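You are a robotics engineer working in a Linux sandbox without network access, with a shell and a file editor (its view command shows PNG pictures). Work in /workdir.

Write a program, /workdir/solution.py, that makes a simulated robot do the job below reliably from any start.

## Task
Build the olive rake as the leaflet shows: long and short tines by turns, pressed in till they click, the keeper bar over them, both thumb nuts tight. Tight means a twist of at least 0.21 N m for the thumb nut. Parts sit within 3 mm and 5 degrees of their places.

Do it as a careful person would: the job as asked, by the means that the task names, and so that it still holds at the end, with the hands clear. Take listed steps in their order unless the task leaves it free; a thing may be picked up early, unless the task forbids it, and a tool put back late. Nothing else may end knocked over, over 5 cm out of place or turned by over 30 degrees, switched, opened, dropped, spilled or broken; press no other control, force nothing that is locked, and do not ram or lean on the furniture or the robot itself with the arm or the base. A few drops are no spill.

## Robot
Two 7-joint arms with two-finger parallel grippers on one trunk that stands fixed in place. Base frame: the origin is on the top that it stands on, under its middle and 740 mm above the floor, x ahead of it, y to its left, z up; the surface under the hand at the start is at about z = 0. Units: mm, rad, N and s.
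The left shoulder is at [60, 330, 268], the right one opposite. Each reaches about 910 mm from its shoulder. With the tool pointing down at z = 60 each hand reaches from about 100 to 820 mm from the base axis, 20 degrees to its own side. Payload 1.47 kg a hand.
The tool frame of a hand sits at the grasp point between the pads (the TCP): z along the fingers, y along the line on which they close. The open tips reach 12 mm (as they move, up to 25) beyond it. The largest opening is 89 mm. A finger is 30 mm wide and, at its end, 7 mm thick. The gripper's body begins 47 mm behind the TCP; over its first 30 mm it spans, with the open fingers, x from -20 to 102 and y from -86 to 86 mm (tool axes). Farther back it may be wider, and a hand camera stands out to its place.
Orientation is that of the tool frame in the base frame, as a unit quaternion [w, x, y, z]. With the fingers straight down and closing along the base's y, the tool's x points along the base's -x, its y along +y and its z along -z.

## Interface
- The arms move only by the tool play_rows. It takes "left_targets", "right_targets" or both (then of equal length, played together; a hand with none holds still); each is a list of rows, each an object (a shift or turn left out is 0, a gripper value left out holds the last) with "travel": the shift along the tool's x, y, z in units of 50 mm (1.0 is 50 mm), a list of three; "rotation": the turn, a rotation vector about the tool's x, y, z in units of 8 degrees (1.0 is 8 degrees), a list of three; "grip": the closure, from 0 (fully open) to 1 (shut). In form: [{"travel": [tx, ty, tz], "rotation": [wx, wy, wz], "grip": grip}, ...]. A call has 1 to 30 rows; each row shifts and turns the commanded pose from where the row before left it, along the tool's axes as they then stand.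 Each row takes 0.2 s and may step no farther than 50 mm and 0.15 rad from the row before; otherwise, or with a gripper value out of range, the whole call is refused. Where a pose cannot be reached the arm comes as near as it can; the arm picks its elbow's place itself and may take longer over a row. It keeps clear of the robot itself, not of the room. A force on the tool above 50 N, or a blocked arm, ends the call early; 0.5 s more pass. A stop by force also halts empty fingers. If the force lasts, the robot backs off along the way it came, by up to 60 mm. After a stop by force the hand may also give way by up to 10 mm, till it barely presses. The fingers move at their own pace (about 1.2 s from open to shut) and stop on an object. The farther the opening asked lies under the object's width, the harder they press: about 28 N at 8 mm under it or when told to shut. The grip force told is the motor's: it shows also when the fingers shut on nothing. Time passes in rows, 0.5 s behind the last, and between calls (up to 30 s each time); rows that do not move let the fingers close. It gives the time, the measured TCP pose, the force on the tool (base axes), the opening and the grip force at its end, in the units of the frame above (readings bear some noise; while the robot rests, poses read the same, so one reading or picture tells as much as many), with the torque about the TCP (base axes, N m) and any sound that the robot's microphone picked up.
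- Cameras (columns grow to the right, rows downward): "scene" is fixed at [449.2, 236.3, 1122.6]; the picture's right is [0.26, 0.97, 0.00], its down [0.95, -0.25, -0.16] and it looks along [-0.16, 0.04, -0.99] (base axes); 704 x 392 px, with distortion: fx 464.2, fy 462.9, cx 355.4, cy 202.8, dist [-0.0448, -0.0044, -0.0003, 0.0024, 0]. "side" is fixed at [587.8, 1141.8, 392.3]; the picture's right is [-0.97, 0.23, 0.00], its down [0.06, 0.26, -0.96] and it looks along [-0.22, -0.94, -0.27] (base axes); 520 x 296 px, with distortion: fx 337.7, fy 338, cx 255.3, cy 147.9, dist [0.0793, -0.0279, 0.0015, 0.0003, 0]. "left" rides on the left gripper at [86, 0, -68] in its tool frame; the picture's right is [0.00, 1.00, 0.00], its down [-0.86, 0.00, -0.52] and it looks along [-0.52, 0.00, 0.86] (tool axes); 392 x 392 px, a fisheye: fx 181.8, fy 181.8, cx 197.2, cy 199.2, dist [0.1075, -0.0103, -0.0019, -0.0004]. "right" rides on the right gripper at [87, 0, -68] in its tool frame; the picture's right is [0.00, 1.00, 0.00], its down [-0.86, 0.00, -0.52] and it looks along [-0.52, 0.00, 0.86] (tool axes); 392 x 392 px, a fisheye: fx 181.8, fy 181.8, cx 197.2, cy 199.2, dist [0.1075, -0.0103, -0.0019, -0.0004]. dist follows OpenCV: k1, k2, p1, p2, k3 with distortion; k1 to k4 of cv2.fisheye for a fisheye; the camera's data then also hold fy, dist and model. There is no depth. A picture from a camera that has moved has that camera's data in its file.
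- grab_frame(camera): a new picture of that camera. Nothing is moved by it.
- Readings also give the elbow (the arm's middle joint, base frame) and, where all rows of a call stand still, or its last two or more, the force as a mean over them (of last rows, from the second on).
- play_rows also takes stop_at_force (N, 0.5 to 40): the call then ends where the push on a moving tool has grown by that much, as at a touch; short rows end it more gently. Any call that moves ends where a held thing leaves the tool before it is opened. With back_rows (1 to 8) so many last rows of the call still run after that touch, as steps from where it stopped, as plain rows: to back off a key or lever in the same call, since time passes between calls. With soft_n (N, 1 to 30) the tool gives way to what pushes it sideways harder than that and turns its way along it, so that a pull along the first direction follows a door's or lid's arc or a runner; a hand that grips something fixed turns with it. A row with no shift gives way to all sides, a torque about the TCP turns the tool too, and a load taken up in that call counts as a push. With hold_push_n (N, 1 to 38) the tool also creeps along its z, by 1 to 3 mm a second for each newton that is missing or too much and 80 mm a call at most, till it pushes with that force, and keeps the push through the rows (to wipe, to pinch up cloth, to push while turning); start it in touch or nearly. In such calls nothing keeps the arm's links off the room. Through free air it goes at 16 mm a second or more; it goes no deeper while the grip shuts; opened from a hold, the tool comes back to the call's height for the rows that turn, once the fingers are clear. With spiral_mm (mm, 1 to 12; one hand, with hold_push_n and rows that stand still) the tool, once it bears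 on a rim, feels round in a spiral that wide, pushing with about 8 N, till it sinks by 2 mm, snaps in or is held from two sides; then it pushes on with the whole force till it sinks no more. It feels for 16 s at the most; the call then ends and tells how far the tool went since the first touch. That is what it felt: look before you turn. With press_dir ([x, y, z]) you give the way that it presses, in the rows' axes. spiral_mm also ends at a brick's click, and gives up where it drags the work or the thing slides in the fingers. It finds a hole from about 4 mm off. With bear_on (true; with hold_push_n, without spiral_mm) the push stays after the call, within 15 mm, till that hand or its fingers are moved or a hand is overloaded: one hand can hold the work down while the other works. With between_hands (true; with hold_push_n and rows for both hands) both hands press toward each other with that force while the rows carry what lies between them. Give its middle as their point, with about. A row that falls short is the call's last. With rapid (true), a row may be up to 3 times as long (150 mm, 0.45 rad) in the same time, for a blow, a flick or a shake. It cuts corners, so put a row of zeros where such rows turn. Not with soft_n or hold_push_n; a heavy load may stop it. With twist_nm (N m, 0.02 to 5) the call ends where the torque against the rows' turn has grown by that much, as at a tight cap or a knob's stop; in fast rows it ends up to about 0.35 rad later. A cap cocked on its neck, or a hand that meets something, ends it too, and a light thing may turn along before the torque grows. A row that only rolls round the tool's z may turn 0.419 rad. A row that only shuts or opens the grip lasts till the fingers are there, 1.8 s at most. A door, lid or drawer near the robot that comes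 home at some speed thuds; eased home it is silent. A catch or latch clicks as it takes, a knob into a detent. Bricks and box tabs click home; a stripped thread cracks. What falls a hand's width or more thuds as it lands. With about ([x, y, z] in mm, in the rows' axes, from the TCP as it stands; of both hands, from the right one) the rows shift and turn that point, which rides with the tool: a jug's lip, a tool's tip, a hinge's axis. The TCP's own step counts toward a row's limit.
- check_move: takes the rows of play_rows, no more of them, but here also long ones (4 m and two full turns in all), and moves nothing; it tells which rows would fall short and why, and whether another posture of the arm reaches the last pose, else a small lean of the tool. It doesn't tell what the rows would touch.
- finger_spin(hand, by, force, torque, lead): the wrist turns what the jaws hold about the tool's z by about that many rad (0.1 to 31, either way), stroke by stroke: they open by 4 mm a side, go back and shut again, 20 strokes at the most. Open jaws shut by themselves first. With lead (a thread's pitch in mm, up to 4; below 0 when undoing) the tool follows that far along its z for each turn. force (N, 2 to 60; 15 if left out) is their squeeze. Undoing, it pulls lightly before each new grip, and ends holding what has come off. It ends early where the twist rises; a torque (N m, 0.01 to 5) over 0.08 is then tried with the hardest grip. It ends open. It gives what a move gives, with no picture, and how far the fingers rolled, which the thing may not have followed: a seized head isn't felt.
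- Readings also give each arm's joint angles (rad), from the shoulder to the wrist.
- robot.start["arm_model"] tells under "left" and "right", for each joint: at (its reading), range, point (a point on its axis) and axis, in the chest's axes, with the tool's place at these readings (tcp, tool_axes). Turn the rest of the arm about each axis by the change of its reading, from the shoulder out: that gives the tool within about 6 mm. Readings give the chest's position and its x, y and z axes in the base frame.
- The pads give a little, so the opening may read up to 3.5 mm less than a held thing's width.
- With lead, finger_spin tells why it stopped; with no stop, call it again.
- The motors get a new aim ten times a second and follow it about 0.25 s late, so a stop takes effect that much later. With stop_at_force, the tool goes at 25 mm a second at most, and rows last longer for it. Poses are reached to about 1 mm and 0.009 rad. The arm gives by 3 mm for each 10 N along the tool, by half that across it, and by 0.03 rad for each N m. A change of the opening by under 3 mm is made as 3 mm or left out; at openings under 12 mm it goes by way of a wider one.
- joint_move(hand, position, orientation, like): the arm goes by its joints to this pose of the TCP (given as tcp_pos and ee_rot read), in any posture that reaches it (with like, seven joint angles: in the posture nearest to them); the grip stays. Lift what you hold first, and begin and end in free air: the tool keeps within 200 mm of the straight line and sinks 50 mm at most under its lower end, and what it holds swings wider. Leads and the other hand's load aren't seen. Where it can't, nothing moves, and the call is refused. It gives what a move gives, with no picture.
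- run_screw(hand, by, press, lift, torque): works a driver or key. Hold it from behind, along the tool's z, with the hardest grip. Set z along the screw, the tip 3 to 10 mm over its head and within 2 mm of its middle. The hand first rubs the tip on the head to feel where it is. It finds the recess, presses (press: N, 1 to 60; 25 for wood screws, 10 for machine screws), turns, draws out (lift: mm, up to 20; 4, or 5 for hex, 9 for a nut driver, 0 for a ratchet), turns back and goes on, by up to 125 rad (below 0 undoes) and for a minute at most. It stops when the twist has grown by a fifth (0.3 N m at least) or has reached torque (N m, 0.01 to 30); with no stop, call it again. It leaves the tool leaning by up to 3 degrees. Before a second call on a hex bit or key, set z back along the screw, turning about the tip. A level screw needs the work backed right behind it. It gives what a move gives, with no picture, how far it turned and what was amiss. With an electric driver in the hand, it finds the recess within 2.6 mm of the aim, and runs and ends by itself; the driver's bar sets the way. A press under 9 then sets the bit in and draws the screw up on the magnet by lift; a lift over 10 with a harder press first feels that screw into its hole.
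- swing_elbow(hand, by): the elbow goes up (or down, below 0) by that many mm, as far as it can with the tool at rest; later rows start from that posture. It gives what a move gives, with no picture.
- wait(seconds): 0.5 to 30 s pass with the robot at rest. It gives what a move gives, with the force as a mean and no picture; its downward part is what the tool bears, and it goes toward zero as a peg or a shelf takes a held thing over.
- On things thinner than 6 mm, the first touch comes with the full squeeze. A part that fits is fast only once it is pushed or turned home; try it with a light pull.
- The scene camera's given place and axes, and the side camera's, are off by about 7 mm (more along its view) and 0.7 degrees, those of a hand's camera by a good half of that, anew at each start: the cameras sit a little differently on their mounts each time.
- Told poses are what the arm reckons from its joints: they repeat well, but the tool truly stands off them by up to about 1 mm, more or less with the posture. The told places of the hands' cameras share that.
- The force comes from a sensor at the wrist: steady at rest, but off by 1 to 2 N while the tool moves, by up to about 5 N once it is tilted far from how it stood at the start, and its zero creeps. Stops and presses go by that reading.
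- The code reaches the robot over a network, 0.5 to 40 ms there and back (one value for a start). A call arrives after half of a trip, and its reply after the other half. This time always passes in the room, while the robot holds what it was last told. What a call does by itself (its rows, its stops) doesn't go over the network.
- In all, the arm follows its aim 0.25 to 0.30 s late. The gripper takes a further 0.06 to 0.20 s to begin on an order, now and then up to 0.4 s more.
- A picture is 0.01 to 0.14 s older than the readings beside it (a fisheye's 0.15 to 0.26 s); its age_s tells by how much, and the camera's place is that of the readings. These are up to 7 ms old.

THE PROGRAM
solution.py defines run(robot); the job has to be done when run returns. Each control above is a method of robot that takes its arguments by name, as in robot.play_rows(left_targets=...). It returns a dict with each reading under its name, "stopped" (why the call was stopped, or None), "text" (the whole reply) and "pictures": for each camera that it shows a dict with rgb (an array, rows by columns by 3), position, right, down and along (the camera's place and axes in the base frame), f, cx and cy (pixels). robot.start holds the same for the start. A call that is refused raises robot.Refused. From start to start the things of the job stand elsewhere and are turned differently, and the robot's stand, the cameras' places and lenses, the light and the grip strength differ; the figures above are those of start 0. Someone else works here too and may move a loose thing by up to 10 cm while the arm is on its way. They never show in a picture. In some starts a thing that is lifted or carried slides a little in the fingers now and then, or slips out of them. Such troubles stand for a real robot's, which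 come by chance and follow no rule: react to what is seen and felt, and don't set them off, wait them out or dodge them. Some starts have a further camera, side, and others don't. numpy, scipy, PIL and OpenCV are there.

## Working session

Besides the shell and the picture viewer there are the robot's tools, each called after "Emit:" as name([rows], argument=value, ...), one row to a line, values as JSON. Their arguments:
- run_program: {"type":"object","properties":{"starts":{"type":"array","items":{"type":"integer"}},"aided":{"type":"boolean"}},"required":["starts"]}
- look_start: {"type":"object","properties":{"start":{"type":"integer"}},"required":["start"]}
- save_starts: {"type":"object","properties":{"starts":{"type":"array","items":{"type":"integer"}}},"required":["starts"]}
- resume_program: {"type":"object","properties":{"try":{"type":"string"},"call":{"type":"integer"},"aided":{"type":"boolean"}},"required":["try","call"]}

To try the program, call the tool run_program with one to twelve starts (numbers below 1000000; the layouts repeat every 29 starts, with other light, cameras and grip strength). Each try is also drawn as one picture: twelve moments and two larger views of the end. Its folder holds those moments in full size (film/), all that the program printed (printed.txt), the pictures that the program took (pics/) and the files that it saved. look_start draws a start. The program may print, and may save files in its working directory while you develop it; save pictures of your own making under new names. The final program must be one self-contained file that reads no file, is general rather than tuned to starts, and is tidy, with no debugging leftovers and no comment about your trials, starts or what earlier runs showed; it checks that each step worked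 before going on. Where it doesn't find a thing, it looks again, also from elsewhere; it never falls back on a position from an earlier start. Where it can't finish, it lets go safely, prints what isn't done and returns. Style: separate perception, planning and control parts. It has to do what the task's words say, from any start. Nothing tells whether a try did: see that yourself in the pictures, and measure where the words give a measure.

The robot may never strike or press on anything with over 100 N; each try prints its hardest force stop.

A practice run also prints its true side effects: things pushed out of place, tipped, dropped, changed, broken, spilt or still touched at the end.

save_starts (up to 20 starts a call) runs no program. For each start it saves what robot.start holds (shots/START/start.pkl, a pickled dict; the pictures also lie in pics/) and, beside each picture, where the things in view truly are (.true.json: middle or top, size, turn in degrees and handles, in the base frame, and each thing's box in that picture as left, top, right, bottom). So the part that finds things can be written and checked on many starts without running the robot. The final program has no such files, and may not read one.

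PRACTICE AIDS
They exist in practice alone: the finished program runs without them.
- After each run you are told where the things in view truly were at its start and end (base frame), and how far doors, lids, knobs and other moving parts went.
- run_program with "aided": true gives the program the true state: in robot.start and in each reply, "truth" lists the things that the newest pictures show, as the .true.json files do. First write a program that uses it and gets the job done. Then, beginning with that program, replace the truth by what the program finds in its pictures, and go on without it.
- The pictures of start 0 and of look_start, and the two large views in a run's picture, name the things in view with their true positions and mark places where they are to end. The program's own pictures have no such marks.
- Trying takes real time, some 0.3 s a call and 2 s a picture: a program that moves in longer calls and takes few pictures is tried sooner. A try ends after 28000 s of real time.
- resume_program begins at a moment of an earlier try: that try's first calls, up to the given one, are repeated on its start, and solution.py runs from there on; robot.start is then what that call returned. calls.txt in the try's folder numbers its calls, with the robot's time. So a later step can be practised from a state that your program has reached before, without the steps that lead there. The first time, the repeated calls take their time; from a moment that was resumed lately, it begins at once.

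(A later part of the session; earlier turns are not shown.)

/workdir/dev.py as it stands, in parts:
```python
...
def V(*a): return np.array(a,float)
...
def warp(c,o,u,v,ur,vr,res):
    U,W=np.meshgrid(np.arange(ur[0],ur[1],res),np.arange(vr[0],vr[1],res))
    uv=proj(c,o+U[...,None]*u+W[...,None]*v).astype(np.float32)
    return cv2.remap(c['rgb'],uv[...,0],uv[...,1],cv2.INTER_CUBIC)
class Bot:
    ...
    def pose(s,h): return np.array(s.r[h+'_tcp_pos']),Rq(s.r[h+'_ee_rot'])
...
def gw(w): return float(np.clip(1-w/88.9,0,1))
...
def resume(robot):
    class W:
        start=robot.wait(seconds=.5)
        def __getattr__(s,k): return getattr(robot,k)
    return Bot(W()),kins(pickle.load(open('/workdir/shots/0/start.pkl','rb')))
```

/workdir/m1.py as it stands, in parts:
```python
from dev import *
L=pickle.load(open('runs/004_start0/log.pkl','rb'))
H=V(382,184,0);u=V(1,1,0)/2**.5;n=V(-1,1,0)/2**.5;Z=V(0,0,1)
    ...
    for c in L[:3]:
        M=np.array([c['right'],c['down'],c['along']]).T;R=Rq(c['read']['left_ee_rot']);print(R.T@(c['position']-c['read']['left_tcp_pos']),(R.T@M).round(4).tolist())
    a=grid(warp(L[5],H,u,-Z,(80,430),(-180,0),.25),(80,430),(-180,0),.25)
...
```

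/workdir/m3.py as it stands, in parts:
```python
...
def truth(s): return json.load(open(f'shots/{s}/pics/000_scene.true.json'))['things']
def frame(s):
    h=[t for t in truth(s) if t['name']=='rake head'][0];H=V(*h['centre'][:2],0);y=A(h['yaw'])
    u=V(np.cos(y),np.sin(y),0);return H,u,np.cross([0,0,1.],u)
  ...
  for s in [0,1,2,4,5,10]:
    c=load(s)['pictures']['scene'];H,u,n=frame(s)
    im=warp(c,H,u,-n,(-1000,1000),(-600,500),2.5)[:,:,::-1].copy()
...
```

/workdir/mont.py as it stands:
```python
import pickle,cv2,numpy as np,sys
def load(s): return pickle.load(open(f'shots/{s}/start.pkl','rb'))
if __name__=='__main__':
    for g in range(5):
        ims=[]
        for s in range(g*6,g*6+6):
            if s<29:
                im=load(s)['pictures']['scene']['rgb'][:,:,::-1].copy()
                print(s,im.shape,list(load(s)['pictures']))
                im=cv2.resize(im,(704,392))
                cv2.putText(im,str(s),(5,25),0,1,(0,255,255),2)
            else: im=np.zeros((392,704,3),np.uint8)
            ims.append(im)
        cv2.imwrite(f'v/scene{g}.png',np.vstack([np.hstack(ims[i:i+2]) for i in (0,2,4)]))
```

Emit:
resume_program(try="012_start0", call=549, aided=true)

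```text
start 0: the program ran to its end; ended at 725 s after 13 calls; force stops 0; side effects: rake nut is still touched; picture: runs/013_start0/film.png
truly, at the start (base frame, mm): keeper bar middle [462.0, 499.0, 6.0], turned -111.0 degrees; long tine middle [661.0, 477.0, 89.0], turned -135.0 degrees; long tine middle [637.0, 453.0, 89.0], turned -135.0 degrees; long tine middle [613.0, 429.0, 89.0], turned -135.0 degrees; long tine middle [589.0, 405.0, 89.0], turned -135.0 degrees; long tine middle [565.0, 381.0, 89.0], turned -135.0 degrees; long tine middle [541.0, 357.0, 89.0], turned -135.0 degrees; short tine middle [204.0, 20.0, 69.0], turned -135.0 degrees; short tine middle [180.0, -4.0, 69.0], turned -135.0 degrees; short tine middle [156.0, -28.0, 69.0], turned -135.0 degrees; short tine middle [132.0, -52.0, 69.0], turned -135.0 degrees; short tine middle [107.0, -76.0, 69.0], turned -135.0 degrees; thumb nut middle [179.0, 355.0, 8.0], turned 128.0 degrees; thumb nut middle [115.0, 111.0, 8.0], turned -156.0 degrees; leaflet middle [547.0, 100.0, 133.0], turned -132.0 degrees; rake head middle [382.0, 184.0, 88.0], turned -135.0 degrees
truly, at the end (base frame, mm): keeper bar middle [382.0, 183.0, 136.0], turned -135.0 degrees; long tine middle [459.0, 261.0, 177.0], turned -135.0 degrees; long tine middle [428.0, 230.0, 177.0], turned -135.0 degrees; long tine middle [397.0, 199.0, 177.0], turned -135.0 degrees; long tine middle [366.0, 168.0, 177.0], turned -136.0 degrees; long tine middle [335.0, 137.0, 177.0], turned -135.0 degrees; long tine middle [303.0, 106.0, 177.0], turned -136.0 degrees; short tine middle [444.0, 246.0, 157.0], turned -135.0 degrees; short tine middle [413.0, 215.0, 157.0], turned -137.0 degrees; short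 tine middle [381.0, 184.0, 157.0], turned -135.0 degrees; short tine middle [350.0, 153.0, 157.0], turned -135.0 degrees; short tine middle [319.0, 122.0, 157.0], turned -137.0 degrees; thumb nut middle [179.0, 355.0, 8.0], turned 128.0 degrees; thumb nut middle [489.0, 291.0, 150.0], turned -61.0 degrees; rake head middle [381.0, 184.0, 88.0], turned -135.0 degrees; leaflet middle [547.0, 100.0, 133.0], turned -132.0 degrees
turn yaw 75.7 [489.3, 291.0, 173.6] [-0.4, -0.8, -0.4] [0.09, -0.07, 0.03] 27.5 27.7 None []
turn yaw 65.4 [489.3, 291.0, 173.6] [-0.5, -0.4, -0.5] [0.01, -0.09, 0.0] 27.5 27.8 None []
turn yaw 55.7 [489.3, 291.0, 173.6] [-0.6, -0.6, -0.2] [0.05, -0.1, 0.02] 27.5 28.0 None []
turn yaw 45.6 [489.3, 291.0, 173.5] [-0.4, -0.4, -0.4] [0.04, -0.07, 0.01] 27.5 27.5 None []
turn yaw 35.5 [489.3, 291.0, 173.5] [-0.3, -0.3, -0.3] [0.05, -0.03, 0.01] 27.5 27.5 None []
turn yaw 25.7 [489.3, 291.0, 173.5] [0.2, 0.3, -0.3] [0.07, -0.09, 0.05] 27.5 28.1 None []
turn yaw 15.7 [489.3, 291.0, 173.4] [-0.5, 0.0, 0.2] [0.02, -0.06, 0.17] 27.5 28.3 None []
turn yaw 6.3 [489.4, 291.0, 173.4] [-0.2, -0.8, -0.1] [0.05, -0.03, 0.35] 27.5 27.9 None []
   NUT [([489.0, 291.0, 150.0], -61.0, 0)]
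722.5 wait left p[489.4 291.  173.4] e[0.5 0.1 0.4] w[ 0.1  -1.99  4.  ] F[0.4, -0.8, -0.2] M[0.16, -0.19, 0.11] W27.5 G27.5  
725.1 wait left p[489.4 291.  173.4] e[0.5 0.1 0.4] w[ 0.1  -1.99  2.  ] F[0.2, -0.8, 0.0] M[-0.01, -0.06, -0.02] W27.5 G28.1
```

```bash
cd /workdir && cat > solution.py <<'E'
import sys; sys.path.insert(0,'/workdir')
from dev import *
def run(robot):
    L='left';Rr='right';b,K=resume(robot)
    def nut():
        r=robot.grab_frame(camera=L)
        return [(t['yaw']) for t in r['truth'] if ('nut' in t['name'] or 'head' in t['name']) and t['centre'][2]>50]
    def roll(a,tag,dz=0,**kw):
        k=int(np.ceil(abs(a)/15))
        b.r=robot.play_rows(left_targets=[dict(rotation=[0,0,a/k/8],travel=[0,0,dz/k/50])]*k,**kw)
        r=b.r;print('yaw %.1f'%np.degrees(np.arctan2(*b.pose(L)[1][1::-1,0])),r['left_moment'][2],r['left_width'],r['stopped'],[l for l in r['text'].split('\n') if 'heard' in l],nut())
    b.r=robot.play_rows(left_targets=[dict(grip=gw(38))]+[dict(rotation=[0,0,-2.5])]*4+[dict(grip=1)])
    print(b.r['left_moment'],nut())
    for k in range(5): roll(2,'')
    for k in range(5): roll(4,'')
    for k in range(4): roll(10,'')
    b.r=robot.play_rows(left_targets=[dict(grip=gw(38))]+[dict(rotation=[0,0,-2.5])]*2)
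    r=robot.finger_spin(hand=L,by=.5,force=60,torque=.3,lead=1.25);print(r['text'][-700:],nut())
E
```

```text
(no output)
```

Emit:
resume_program(try="013_start0", call=562, aided=true)

```text
start 0: the program ran to its end; ended at 758 s after 34 calls; force stops 0; side effects: none; picture: runs/014_start0/film.png
truly, at the start (base frame, mm): keeper bar middle [462.0, 499.0, 6.0], turned -111.0 degrees; long tine middle [661.0, 477.0, 89.0], turned -135.0 degrees; long tine middle [637.0, 453.0, 89.0], turned -135.0 degrees; long tine middle [613.0, 429.0, 89.0], turned -135.0 degrees; long tine middle [589.0, 405.0, 89.0], turned -135.0 degrees; long tine middle [565.0, 381.0, 89.0], turned -135.0 degrees; long tine middle [541.0, 357.0, 89.0], turned -135.0 degrees; short tine middle [204.0, 20.0, 69.0], turned -135.0 degrees; short tine middle [180.0, -4.0, 69.0], turned -135.0 degrees; short tine middle [156.0, -28.0, 69.0], turned -135.0 degrees; short tine middle [132.0, -52.0, 69.0], turned -135.0 degrees; short tine middle [107.0, -76.0, 69.0], turned -135.0 degrees; thumb nut middle [179.0, 355.0, 8.0], turned 128.0 degrees; thumb nut middle [115.0, 111.0, 8.0], turned -156.0 degrees; leaflet middle [547.0, 100.0, 133.0], turned -132.0 degrees; rake head middle [382.0, 184.0, 88.0], turned -135.0 degrees
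truly, at the end (base frame, mm): keeper bar middle [382.0, 183.0, 136.0], turned -135.0 degrees; long tine middle [459.0, 261.0, 177.0], turned -135.0 degrees; long tine middle [428.0, 230.0, 177.0], turned -135.0 degrees; long tine middle [397.0, 199.0, 177.0], turned -135.0 degrees; long tine middle [366.0, 168.0, 177.0], turned -136.0 degrees; long tine middle [335.0, 137.0, 177.0], turned -135.0 degrees; long tine middle [303.0, 106.0, 177.0], turned -136.0 degrees; short tine middle [444.0, 245.0, 157.0], turned -135.0 degrees; short tine middle [413.0, 214.0, 157.0], turned -137.0 degrees; short tine middle [381.0, 183.0, 157.0], turned -135.0 degrees; short tine middle [350.0, 152.0, 157.0], turned -135.0 degrees; short tine middle [319.0, 121.0, 157.0], turned -137.0 degrees; thumb nut middle [179.0, 355.0, 8.0], turned 128.0 degrees; thumb nut middle [489.0, 291.0, 150.0], turned -70.0 degrees; rake head middle [381.0, 183.0, 88.0], turned -135.0 degrees; leaflet middle [547.0, 100.0, 133.0], turned -132.0 degrees
[0.06, 0.05, 0.1] [-61.0, -135.0]
yaw 84.4 0.39 29.2 None [] [-61.0, -135.0]
yaw 82.5 0.38 29.6 None [] [-62.0, -135.0]
yaw 80.3 0.37 29.6 None [] [-62.0, -135.0]
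yaw 78.1 0.31 30.0 None [] [-62.0, -135.0]
yaw 76.0 0.3 30.0 None [] [-62.0, -135.0]
yaw 72.0 0.27 30.0 None [] [-62.0, -135.0]
yaw 68.0 0.19 30.0 None [] [-62.0, -135.0]
yaw 63.8 0.16 29.6 None [] [-62.0, -135.0]
yaw 59.9 0.1 29.2 None [] [-62.0, -135.0]
yaw 55.5 0.03 28.8 None [] [-62.0, -135.0]
yaw 46.5 0.49 27.9 None [] [-65.0, -135.0]
yaw 36.4 0.45 28.8 None [] [-70.0, -135.0]
yaw 26.0 0.29 29.6 None [] [-70.0, -135.0]
yaw 15.7 0.19 30.0 None [] [-70.0, -135.0]
: [0.08, -0.07, 0.01]
left_width: 44.1
left_gripper_force: 0.0
left_joint angles: [0.023, -0.061, 0.066, 2.279, 0.007, 0.922, 0.806]
left_elbow: [94.0, 325.9, 564.1]
right_tcp_pos: [360.6, -220.1, 420.1]
right_ee_rot: [-0.002, 0.383, 0.924, 0.001]
right_wrist_force: [0.6, 0.1, 0.0]
right_mean force: [0.52, 0.11, -0.09]
right_moment: [-0.02, 0.08, -0.01]
right_width: 88.8
right_gripper_force: 0.1
right_joint angles: [0.38, -0.476, -0.023, 1.937, -0.005, 1.682, -1.997]
right_elbow: [-20.9, -363.7, 552.9]
chest position: [0.2, -0.1, 268.1]
chest axes: [[1.0, 0.0, 0.0], [0.0, 1.0, 0.0], [0.0, 0.0, 1.0]]
fingers rolled: 0.175
strokes: 2
stopped: the twist at the wrist rose to the torque asked for [-70.0, -135.0]
```

```bash
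cd /workdir && cat > t1.py <<'E'
from m3 import *
ims=[]
for s in range(0,29):
    st=load(s);H,u,n=frame(s)
    if s%3==1:
        c=st['pictures']['scene'];im=cv2.resize(c['rgb'][:,:,::-1],(528,294),interpolation=cv2.INTER_AREA);cv2.putText(im,str(s),(5,25),0,1,(0,255,255),2);ims.append(im)
    f=lambda p:np.round([(V(*p[:2],0)-H)@u,(V(*p[:2],0)-H)@n]).astype(int).tolist()
    T=truth(s)
    print(s,H[:2].astype(int),'L',np.round(st['left_tcp_pos']).astype(int),'R',np.round(st['right_tcp_pos']).astype(int),[t['foot_top_z'] for t in T if 'head' in t['name']],[np.array(t['centre'][:2],int).tolist() for t in T if 'nut' in t['name']],[(np.array(t['centre'][:2],int).tolist(),int(t['yaw'])) for t in T if 'bar' in t['name']],len(T))
cv2.imwrite('v/a.png',np.vstack([np.hstack(ims[i:i+3]) for i in(0,3,6)]))
E
python t1.py; ls -l --time-style=full-iso runs/012_start0/pics | awk '{print $7,$9}' | sed -n '2p;$p'
```

```text
0 [382 184] L [356 394 418] R [462  26 350] [[16.0, 160.0]] [[179, 355], [115, 111]] [([462, 499], -111)] 16
1 [311 113] L [458 483 379] R [386  68 362] [[16.0, 160.0]] [[53, 81], [-83, 67]] [([259, 383], 42)] 16
2 [ 382 -184] L [315 -57 411] R [ 356 -399  408] [[16.0, 160.0]] [[390, -468], [467, -503]] [([156, -216], 136)] 16
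3 [382 184] L [400 449 406] R [387  63 367] [[16.0, 160.0]] [[176, 119], [89, 7]] [([389, 493], 86)] 16
4 [ 311 -113] L [388 -52 328] R [ 409 -447  397] [[16.0, 160.0]] [[416, -298], [266, -421]] [([164, -181], -40)] 16
5 [ 311 -113] L [318 -40 413] R [ 426 -494  409] [[16.0, 160.0]] [[356, -343], [310, -452]] [([199, -186], -60)] 16
6 [ 382 -184] L [391 -25 421] R [ 362 -405  433] [[16.0, 160.0]] [[422, -384], [390, -446]] [([119, -204], 133)] 16
7 [382 184] L [395 480 384] R [392  13 375] [[16.0, 160.0]] [[105, 160], [119, 45]] [([398, 479], -146)] 16
8 [ 311 -113] L [390 -30 305] R [ 392 -487  370] [[16.0, 160.0]] [[327, -395], [386, -539]] [([74, -200], 130)] 16
9 [382 184] L [292 432 424] R [390  31 359] [[16.0, 160.0]] [[214, 284], [147, 90]] [([426, 392], 32)] 16
10 [382 184] L [380 412 378] R [463   9 362] [[16.0, 160.0]] [[208, -65], [30, 106]] [([461, 501], 39)] 16
11 [311 113] L [345 384 353] R [386  66 327] [[16.0, 160.0]] [[225, 172], [42, 128]] [([368, 406], -151)] 16
12 [ 382 -184] L [387 -58 330] R [ 342 -456  335] [[16.0, 160.0]] [[417, -454], [463, -415]] [([178, -186], 138)] 16
13 [ 382 -184] L [388 -57 305] R [ 350 -536  330] [[16.0, 160.0]] [[475, -487], [580, -517]] [([172, -170], 122)] 16
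14 [382 184] L [362 379 377] R [387  62 367] [[16.0, 160.0]] [[93, 109], [50, 69]] [([413, 529], 0)] 16
15 [382 184] L [404 510 391] R [391  29 371] [[16.0, 160.0]] [[204, 226], [124, 136]] [([395, 529], 75)] 16
16 [382 184] L [368 525 351] R [319  32 367] [[16.0, 160.0]] [[102, 17], [63, 123]] [([304, 441], 78)] 16
17 [382 184] L [434 461 368] R [317  44 398] [[16.0, 160.0]] [[199, 129], [84, 17]] [([393, 504], 25)] 16
18 [382 184] L [350 408 395] R [319  28 371] [[16.0, 160.0]] [[82, 235], [69, 114]] [([402, 430], -126)] 16
19 [382 184] L [357 397 327] R [392   1 425] [[16.0, 160.0]] [[272, 209], [69, 60]] [([385, 482], -174)] 16
20 [382 184] L [369 436 333] R [318  35 380] [[16.0, 160.0]] [[214, 181], [88, 54]] [([458, 491], 19)] 16
21 [382 184] L [341 446 352] R [387  56 361] [[16.0, 160.0]] [[237, 150], [198, -65]] [([449, 446], 29)] 16
22 [ 382 -184] L [317 -50 406] R [ 366 -487  359] [[16.0, 160.0]] [[435, -523], [532, -449]] [([22, -140], 132)] 16
23 [ 382 -184] L [456 -80 366] R [ 342 -426  347] [[16.0, 160.0]] [[400, -385], [401, -545]] [([156, -210], 138)] 16
24 [382 184] L [318 471 397] R [316  50 410] [[16.0, 160.0]] [[235, 209], [81, 37]] [([365, 476], 61)] 16
25 [382 184] L [318 408 411] R [388  55 362] [[16.0, 160.0]] [[159, 123], [-16, 192]] [([402, 419], 60)] 16
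26 [ 382 -184] L [390 -31 330] R [ 314 -430  404] [[16.0, 160.0]] [[241, -446], [489, -438]] [([162, -221], 120)] 16
27 [382 184] L [353 466 356] R [390  38 358] [[16.0, 160.0]] [[196, 103], [128, 28]] [([341, 391], 40)] 16
28 [382 184] L [446 492 387] R [391  27 361] [[16.0, 160.0]] [[182, 205], [112, 75]] [([397, 456], 41)] 16
00:00:00.000000000 473_left.json
00:00:00.000000000 609_left.png
```

View /workdir/v/a.png

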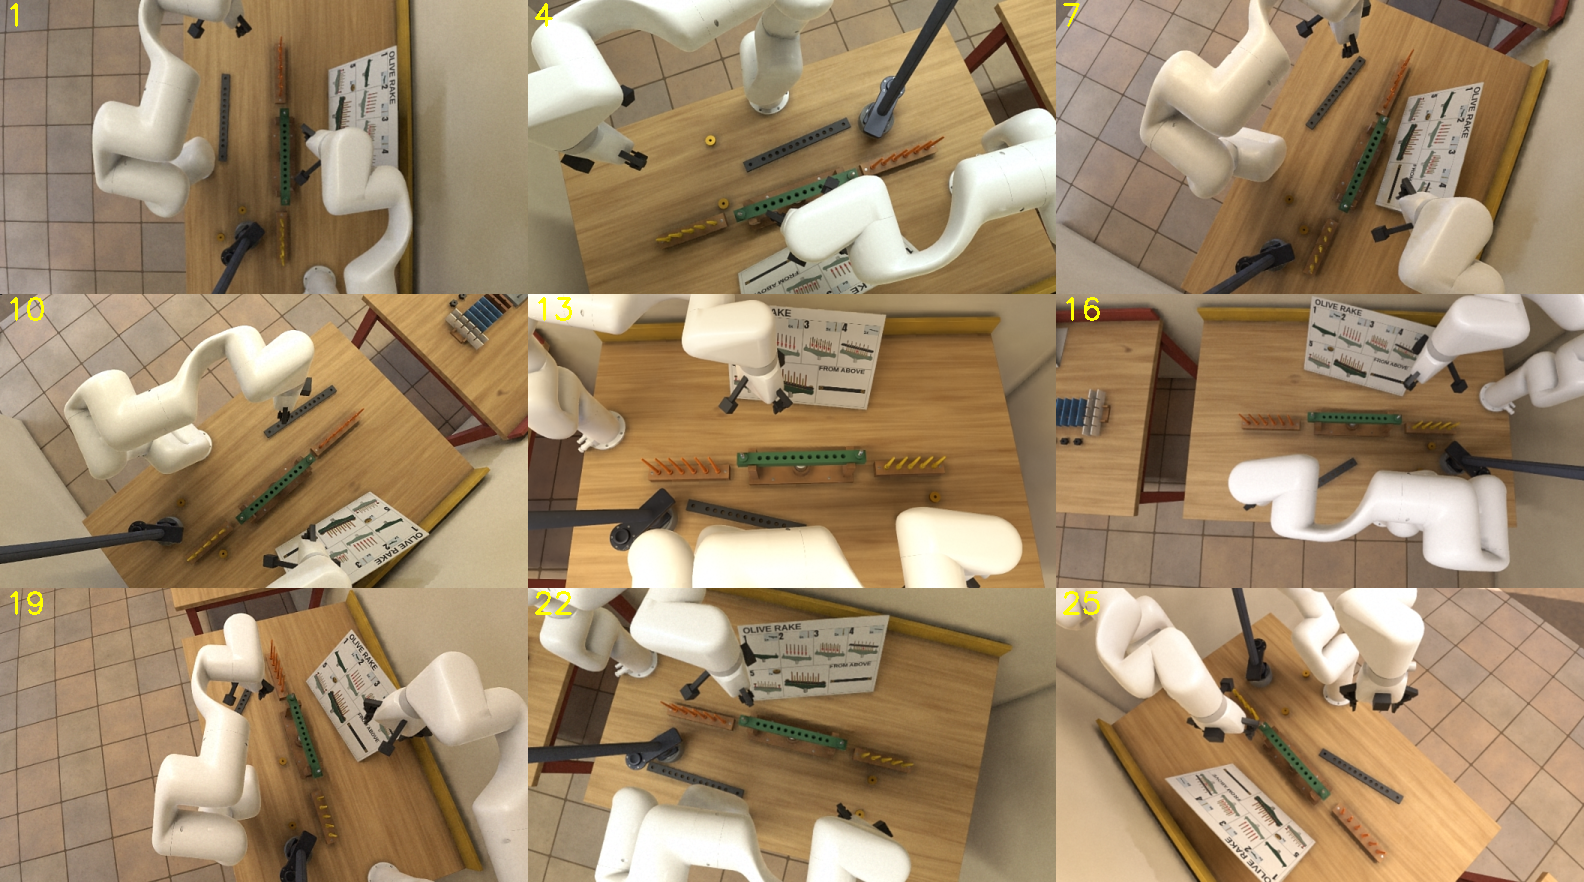

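Emit:
save_starts(starts=[29,30,31,32,33,34,35,36,37,38,39,40,41,42,43,44,45,46,47,48])

```text
shots/29: start.pkl, pics/000_scene.true.json, pics/000_right.true.json, pics/000_left.true.json, pics/000_side.true.json
shots/30: start.pkl, pics/000_scene.true.json, pics/000_right.true.json, pics/000_left.true.json, pics/000_side.true.json
shots/31: start.pkl, pics/000_scene.true.json, pics/000_right.true.json, pics/000_left.true.json, pics/000_side.true.json
shots/32: start.pkl, pics/000_scene.true.json, pics/000_right.true.json, pics/000_left.true.json, pics/000_side.true.json
shots/33: start.pkl, pics/000_scene.true.json, pics/000_right.true.json, pics/000_left.true.json, pics/000_side.true.json
shots/34: start.pkl, pics/000_scene.true.json, pics/000_right.true.json, pics/000_left.true.json, pics/000_side.true.json
shots/35: start.pkl, pics/000_scene.true.json, pics/000_right.true.json, pics/000_left.true.json, pics/000_side.true.json
shots/36: start.pkl, pics/000_scene.true.json, pics/000_right.true.json, pics/000_left.true.json, pics/000_side.true.json
shots/37: start.pkl, pics/000_scene.true.json, pics/000_right.true.json, pics/000_left.true.json, pics/000_side.true.json
shots/38: start.pkl, pics/000_scene.true.json, pics/000_right.true.json, pics/000_left.true.json, pics/000_side.true.json
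shots/39: start.pkl, pics/000_scene.true.json, pics/000_right.true.json, pics/000_left.true.json, pics/000_side.true.json
shots/40: start.pkl, pics/000_scene.true.json, pics/000_right.true.json, pics/000_left.true.json, pics/000_side.true.json
shots/41: start.pkl, pics/000_scene.true.json, pics/000_right.true.json, pics/000_left.true.json, pics/000_side.true.json
shots/42: start.pkl, pics/000_scene.true.json, pics/000_right.true.json, pics/000_left.true.json, pics/000_side.true.json
shots/43: start.pkl, pics/000_scene.true.json, pics/000_right.true.json, pics/000_left.true.json, pics/000_side.true.json
shots/44: start.pkl, pics/000_scene.true.json, pics/000_right.true.json, pics/000_left.true.json, pics/000_side.true.json
shots/45: start.pkl, pics/000_scene.true.json, pics/000_right.true.json, pics/000_left.true.json, pics/000_side.true.json
shots/46: start.pkl, pics/000_scene.true.json, pics/000_right.true.json, pics/000_left.true.json, pics/000_side.true.json
shots/47: start.pkl, pics/000_scene.true.json, pics/000_right.true.json, pics/000_left.true.json, pics/000_side.true.json
shots/48: start.pkl, pics/000_scene.true.json, pics/000_right.true.json, pics/000_left.true.json, pics/000_side.true.json
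```

```bash
cd /workdir && cat > t1.py <<'E'
from m3 import *
for s in range(29,49,2):
    st=load(s);H,u,n=frame(s)
    T=truth(s)
    print(s-29,H[:2].astype(int),'L',np.round(st['left_tcp_pos']).astype(int),'R',np.round(st['right_tcp_pos']).astype(int),[np.array(t['centre'][:2],int).tolist() for t in T if 'nut' in t['name']],[(np.array(t['centre'][:2],int).tolist(),int(t['yaw'])) for t in T if 'bar' in t['name']],list(st['pictures']),st['pictures']['scene']['rgb'].shape,st['pictures']['left']['rgb'].shape,st['pictures']['left']['f'])
print(st['arm_model']['left']);print(st['chest position'],st['chest axes'])
E
python t1.py
```

```text
0 [382 184] L [372 522 334] R [392   7 431] [[178, 355], [115, 111]] [([462, 499], -111)] ['scene', 'right', 'left', 'side'] (392, 704, 3) (392, 392, 3) 181.8
2 [ 382 -184] L [456 -80 363] R [ 432 -446  411] [[390, -468], [467, -503]] [([156, -216], 136)] ['scene', 'right', 'left', 'side'] (392, 704, 3) (392, 392, 3) 181.8
4 [ 311 -113] L [391 -17 419] R [ 390 -414  395] [[416, -298], [266, -421]] [([164, -181], -40)] ['scene', 'right', 'left', 'side'] (392, 704, 3) (392, 392, 3) 181.8
6 [ 382 -184] L [386 -68 335] R [ 363 -528  345] [[422, -384], [390, -446]] [([119, -204], 133)] ['scene', 'right', 'left', 'side'] (392, 704, 3) (392, 392, 3) 181.8
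8 [ 311 -113] L [384 -78 366] R [ 376 -512  386] [[327, -395], [386, -539]] [([74, -200], 130)] ['scene', 'right', 'left', 'side'] (392, 704, 3) (392, 392, 3) 181.8
10 [382 184] L [366 526 352] R [386  64 350] [[208, -65], [30, 106]] [([461, 501], 39)] ['scene', 'right', 'left', 'side'] (392, 704, 3) (392, 392, 3) 181.8
12 [ 382 -184] L [462 -31 346] R [ 380 -409  367] [[417, -454], [463, -415]] [([178, -186], 138)] ['scene', 'right', 'left', 'side'] (392, 704, 3) (392, 392, 3) 181.8
14 [382 184] L [404 521 338] R [390  24 363] [[93, 109], [50, 69]] [([413, 529], 0)] ['scene', 'right', 'left', 'side'] (392, 704, 3) (392, 392, 3) 181.8
16 [382 184] L [305 427 399] R [317  44 390] [[102, 17], [63, 123]] [([304, 441], 78)] ['scene', 'right', 'left', 'side'] (392, 704, 3) (392, 392, 3) 181.8
18 [382 184] L [352 378 427] R [463   2 345] [[82, 235], [69, 114]] [([402, 430], -126)] ['scene', 'right', 'left', 'side'] (392, 704, 3) (392, 392, 3) 181.8
{'at': [-0.84823, -0.62483, 0.40823, 1.95512, 0.23946, 1.76575, 2.67821], 'range': [[-3.05433, 3.05433], [-2.02458, 2.05949], [-3.05433, 3.05433], [-0.05236, 3.15905], [-3.05433, 3.05433], [-1.65806, 3.10669], [-3.05433, 3.05433]], 'point': [[60.0, 330.0, 0.0], [60.0, 330.0, 0.0], [-53.3, 201.4, 237.7], [-11.8, 217.0, 265.9], [283.9, 344.4, 406.0], [283.9, 344.4, 406.0], [351.8, 378.3, 309.0]], 'axis': [[0.0, 0.0, -1.0], [-0.7502, 0.6613, 0.0], [0.3868, 0.4388, -0.8111], [-0.4756, 0.8485, 0.2322], [-0.8775, -0.4389, -0.1935], [-0.4472, 0.8944, -0.0004], [0.0, 0.0005, 1.0]], 'slides': [False, False, False, False, False, False, False], 'tcp': [351.8, 378.2, 159.2], 'tool_axes': [[-1.0, -0.0003, 0.0], [-0.0003, 1.0, -0.0005], [0.0, -0.0005, -1.0]]}
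[0.0, -0.1, 268.0] [[1.0, 0.0004, 0.0], [-0.0004, 1.0, 0.0], [0.0, 0.0, 1.0]]
```

```bash
cd /workdir && cat > t1.py <<'E'
from dev import *
L=pickle.load(open('runs/004_start0/log.pkl','rb'))
H=V(381.8,183.8,0);u=V(1,1,0)/2**.5;n=V(-1,1,0)/2**.5
ims=[]
for i,c in enumerate(L):
    p=np.array(c['position'])-H;print(i,c['cam'],np.round([p@u,p@n,p[2]]),np.round(np.array(c['along'])@np.array([u,n,[0,0,1]]).T,2))
    if c['cam']=='left' and abs(p@u)<260 and abs(p@n)<150:
        im=warp(c,H+V(0,0,118),u,-n,(-185,185),(-28,28),.33)[:,:,::-1].copy();cv2.putText(im,str(i),(5,25),0,1,(0,255,255),2);ims.append(im)
cv2.imwrite('v/a.png',np.vstack(ims[:5]))
L=pickle.load(open('runs/005_start0/log.pkl','rb'))
print([(i,c['cam'],c['read']['left_tcp_pos'],c['read']['left_width']) for i,c in enumerate(L)])
E
python t1.py
```

```text
0 left [  0.  86. 288.] [-0.   -0.28 -0.96]
1 left [-80.  87. 278.] [-0.   -0.28 -0.96]
2 left [ 80.  86. 278.] [-0.   -0.28 -0.96]
3 left [150.  87. 268.] [-0.   -0.51 -0.86]
4 left [150. 125. 214.] [-0.   -0.78 -0.63]
5 left [150. 169. 117.] [-0.   -0.97 -0.24]
6 left [240. 170.  97.] [-0.   -0.97 -0.24]
7 left [301. 170.  87.] [-0.   -0.97 -0.24]
8 left [300. 155. 225.] [ 0.   -0.78 -0.63]
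9 left [300. 207. 268.] [ 0.   -0.52 -0.86]
10 left [243. 245. 268.] [ 0.21 -0.47 -0.86]
11 left [261. 207. 128.] [ 0.21 -0.47 -0.86]
12 scene [  85.  -11. 1123.] [-0.08  0.14 -0.99]
[(0, 'left', [541.5, 356.4, 229.8], 22.1), (1, 'left', [541.0, 357.2, 160.0], 22.1), (2, 'left', [541.0, 357.2, 160.0], 6.3), (3, 'left', [540.9, 357.0, 200.3], 6.3), (4, 'left', [540.9, 357.0, 329.9], 6.3), (5, 'left', [459.3, 261.4, 329.6], 6.3), (6, 'left', [459.5, 261.6, 274.7], 6.3), (7, 'left', [459.1, 261.6, 249.3], 6.3), (8, 'left', [459.5, 261.3, 247.8], 6.3), (9, 'side', [459.5, 261.3, 247.8], 6.3), (10, 'left', [459.1, 261.4, 330.0], 22.1), (11, 'side', [459.1, 261.4, 330.0], 22.1)]
```

View /workdir/v/a.png

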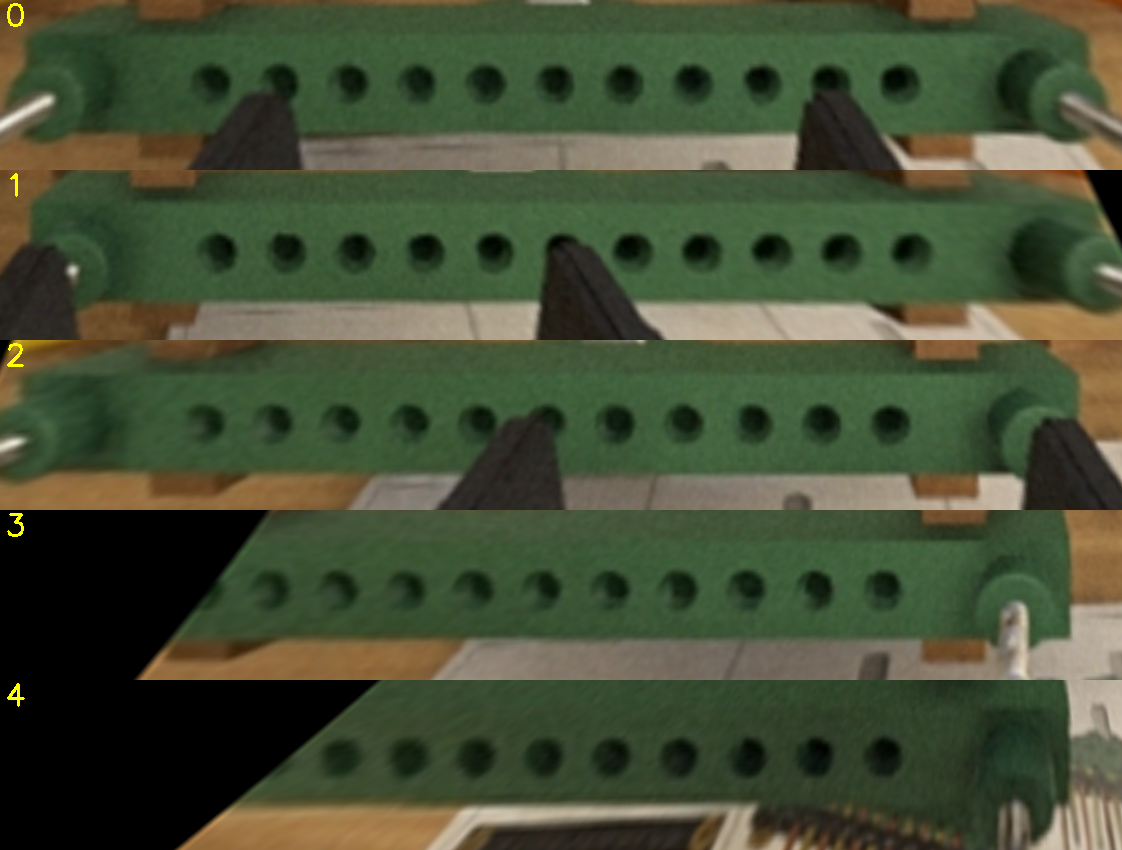

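```bash
cd /workdir && cat > t1.py <<'E'
from dev import *
L=pickle.load(open('runs/005_start0/log.pkl','rb'))
ims=[]
for i in (0,1,2,3,4,5,6,7,10):
    im=L[i]['rgb'][70:345,160:235,::-1]
    im=cv2.resize(im,None,fx=2.3,fy=2.3,interpolation=cv2.INTER_CUBIC);cv2.putText(im,str(i),(5,25),0,1,(0,255,255),2);ims.append(im)
cv2.imwrite('v/a.png',np.hstack(ims))
E
python t1.py
```

```text
(no output)
```

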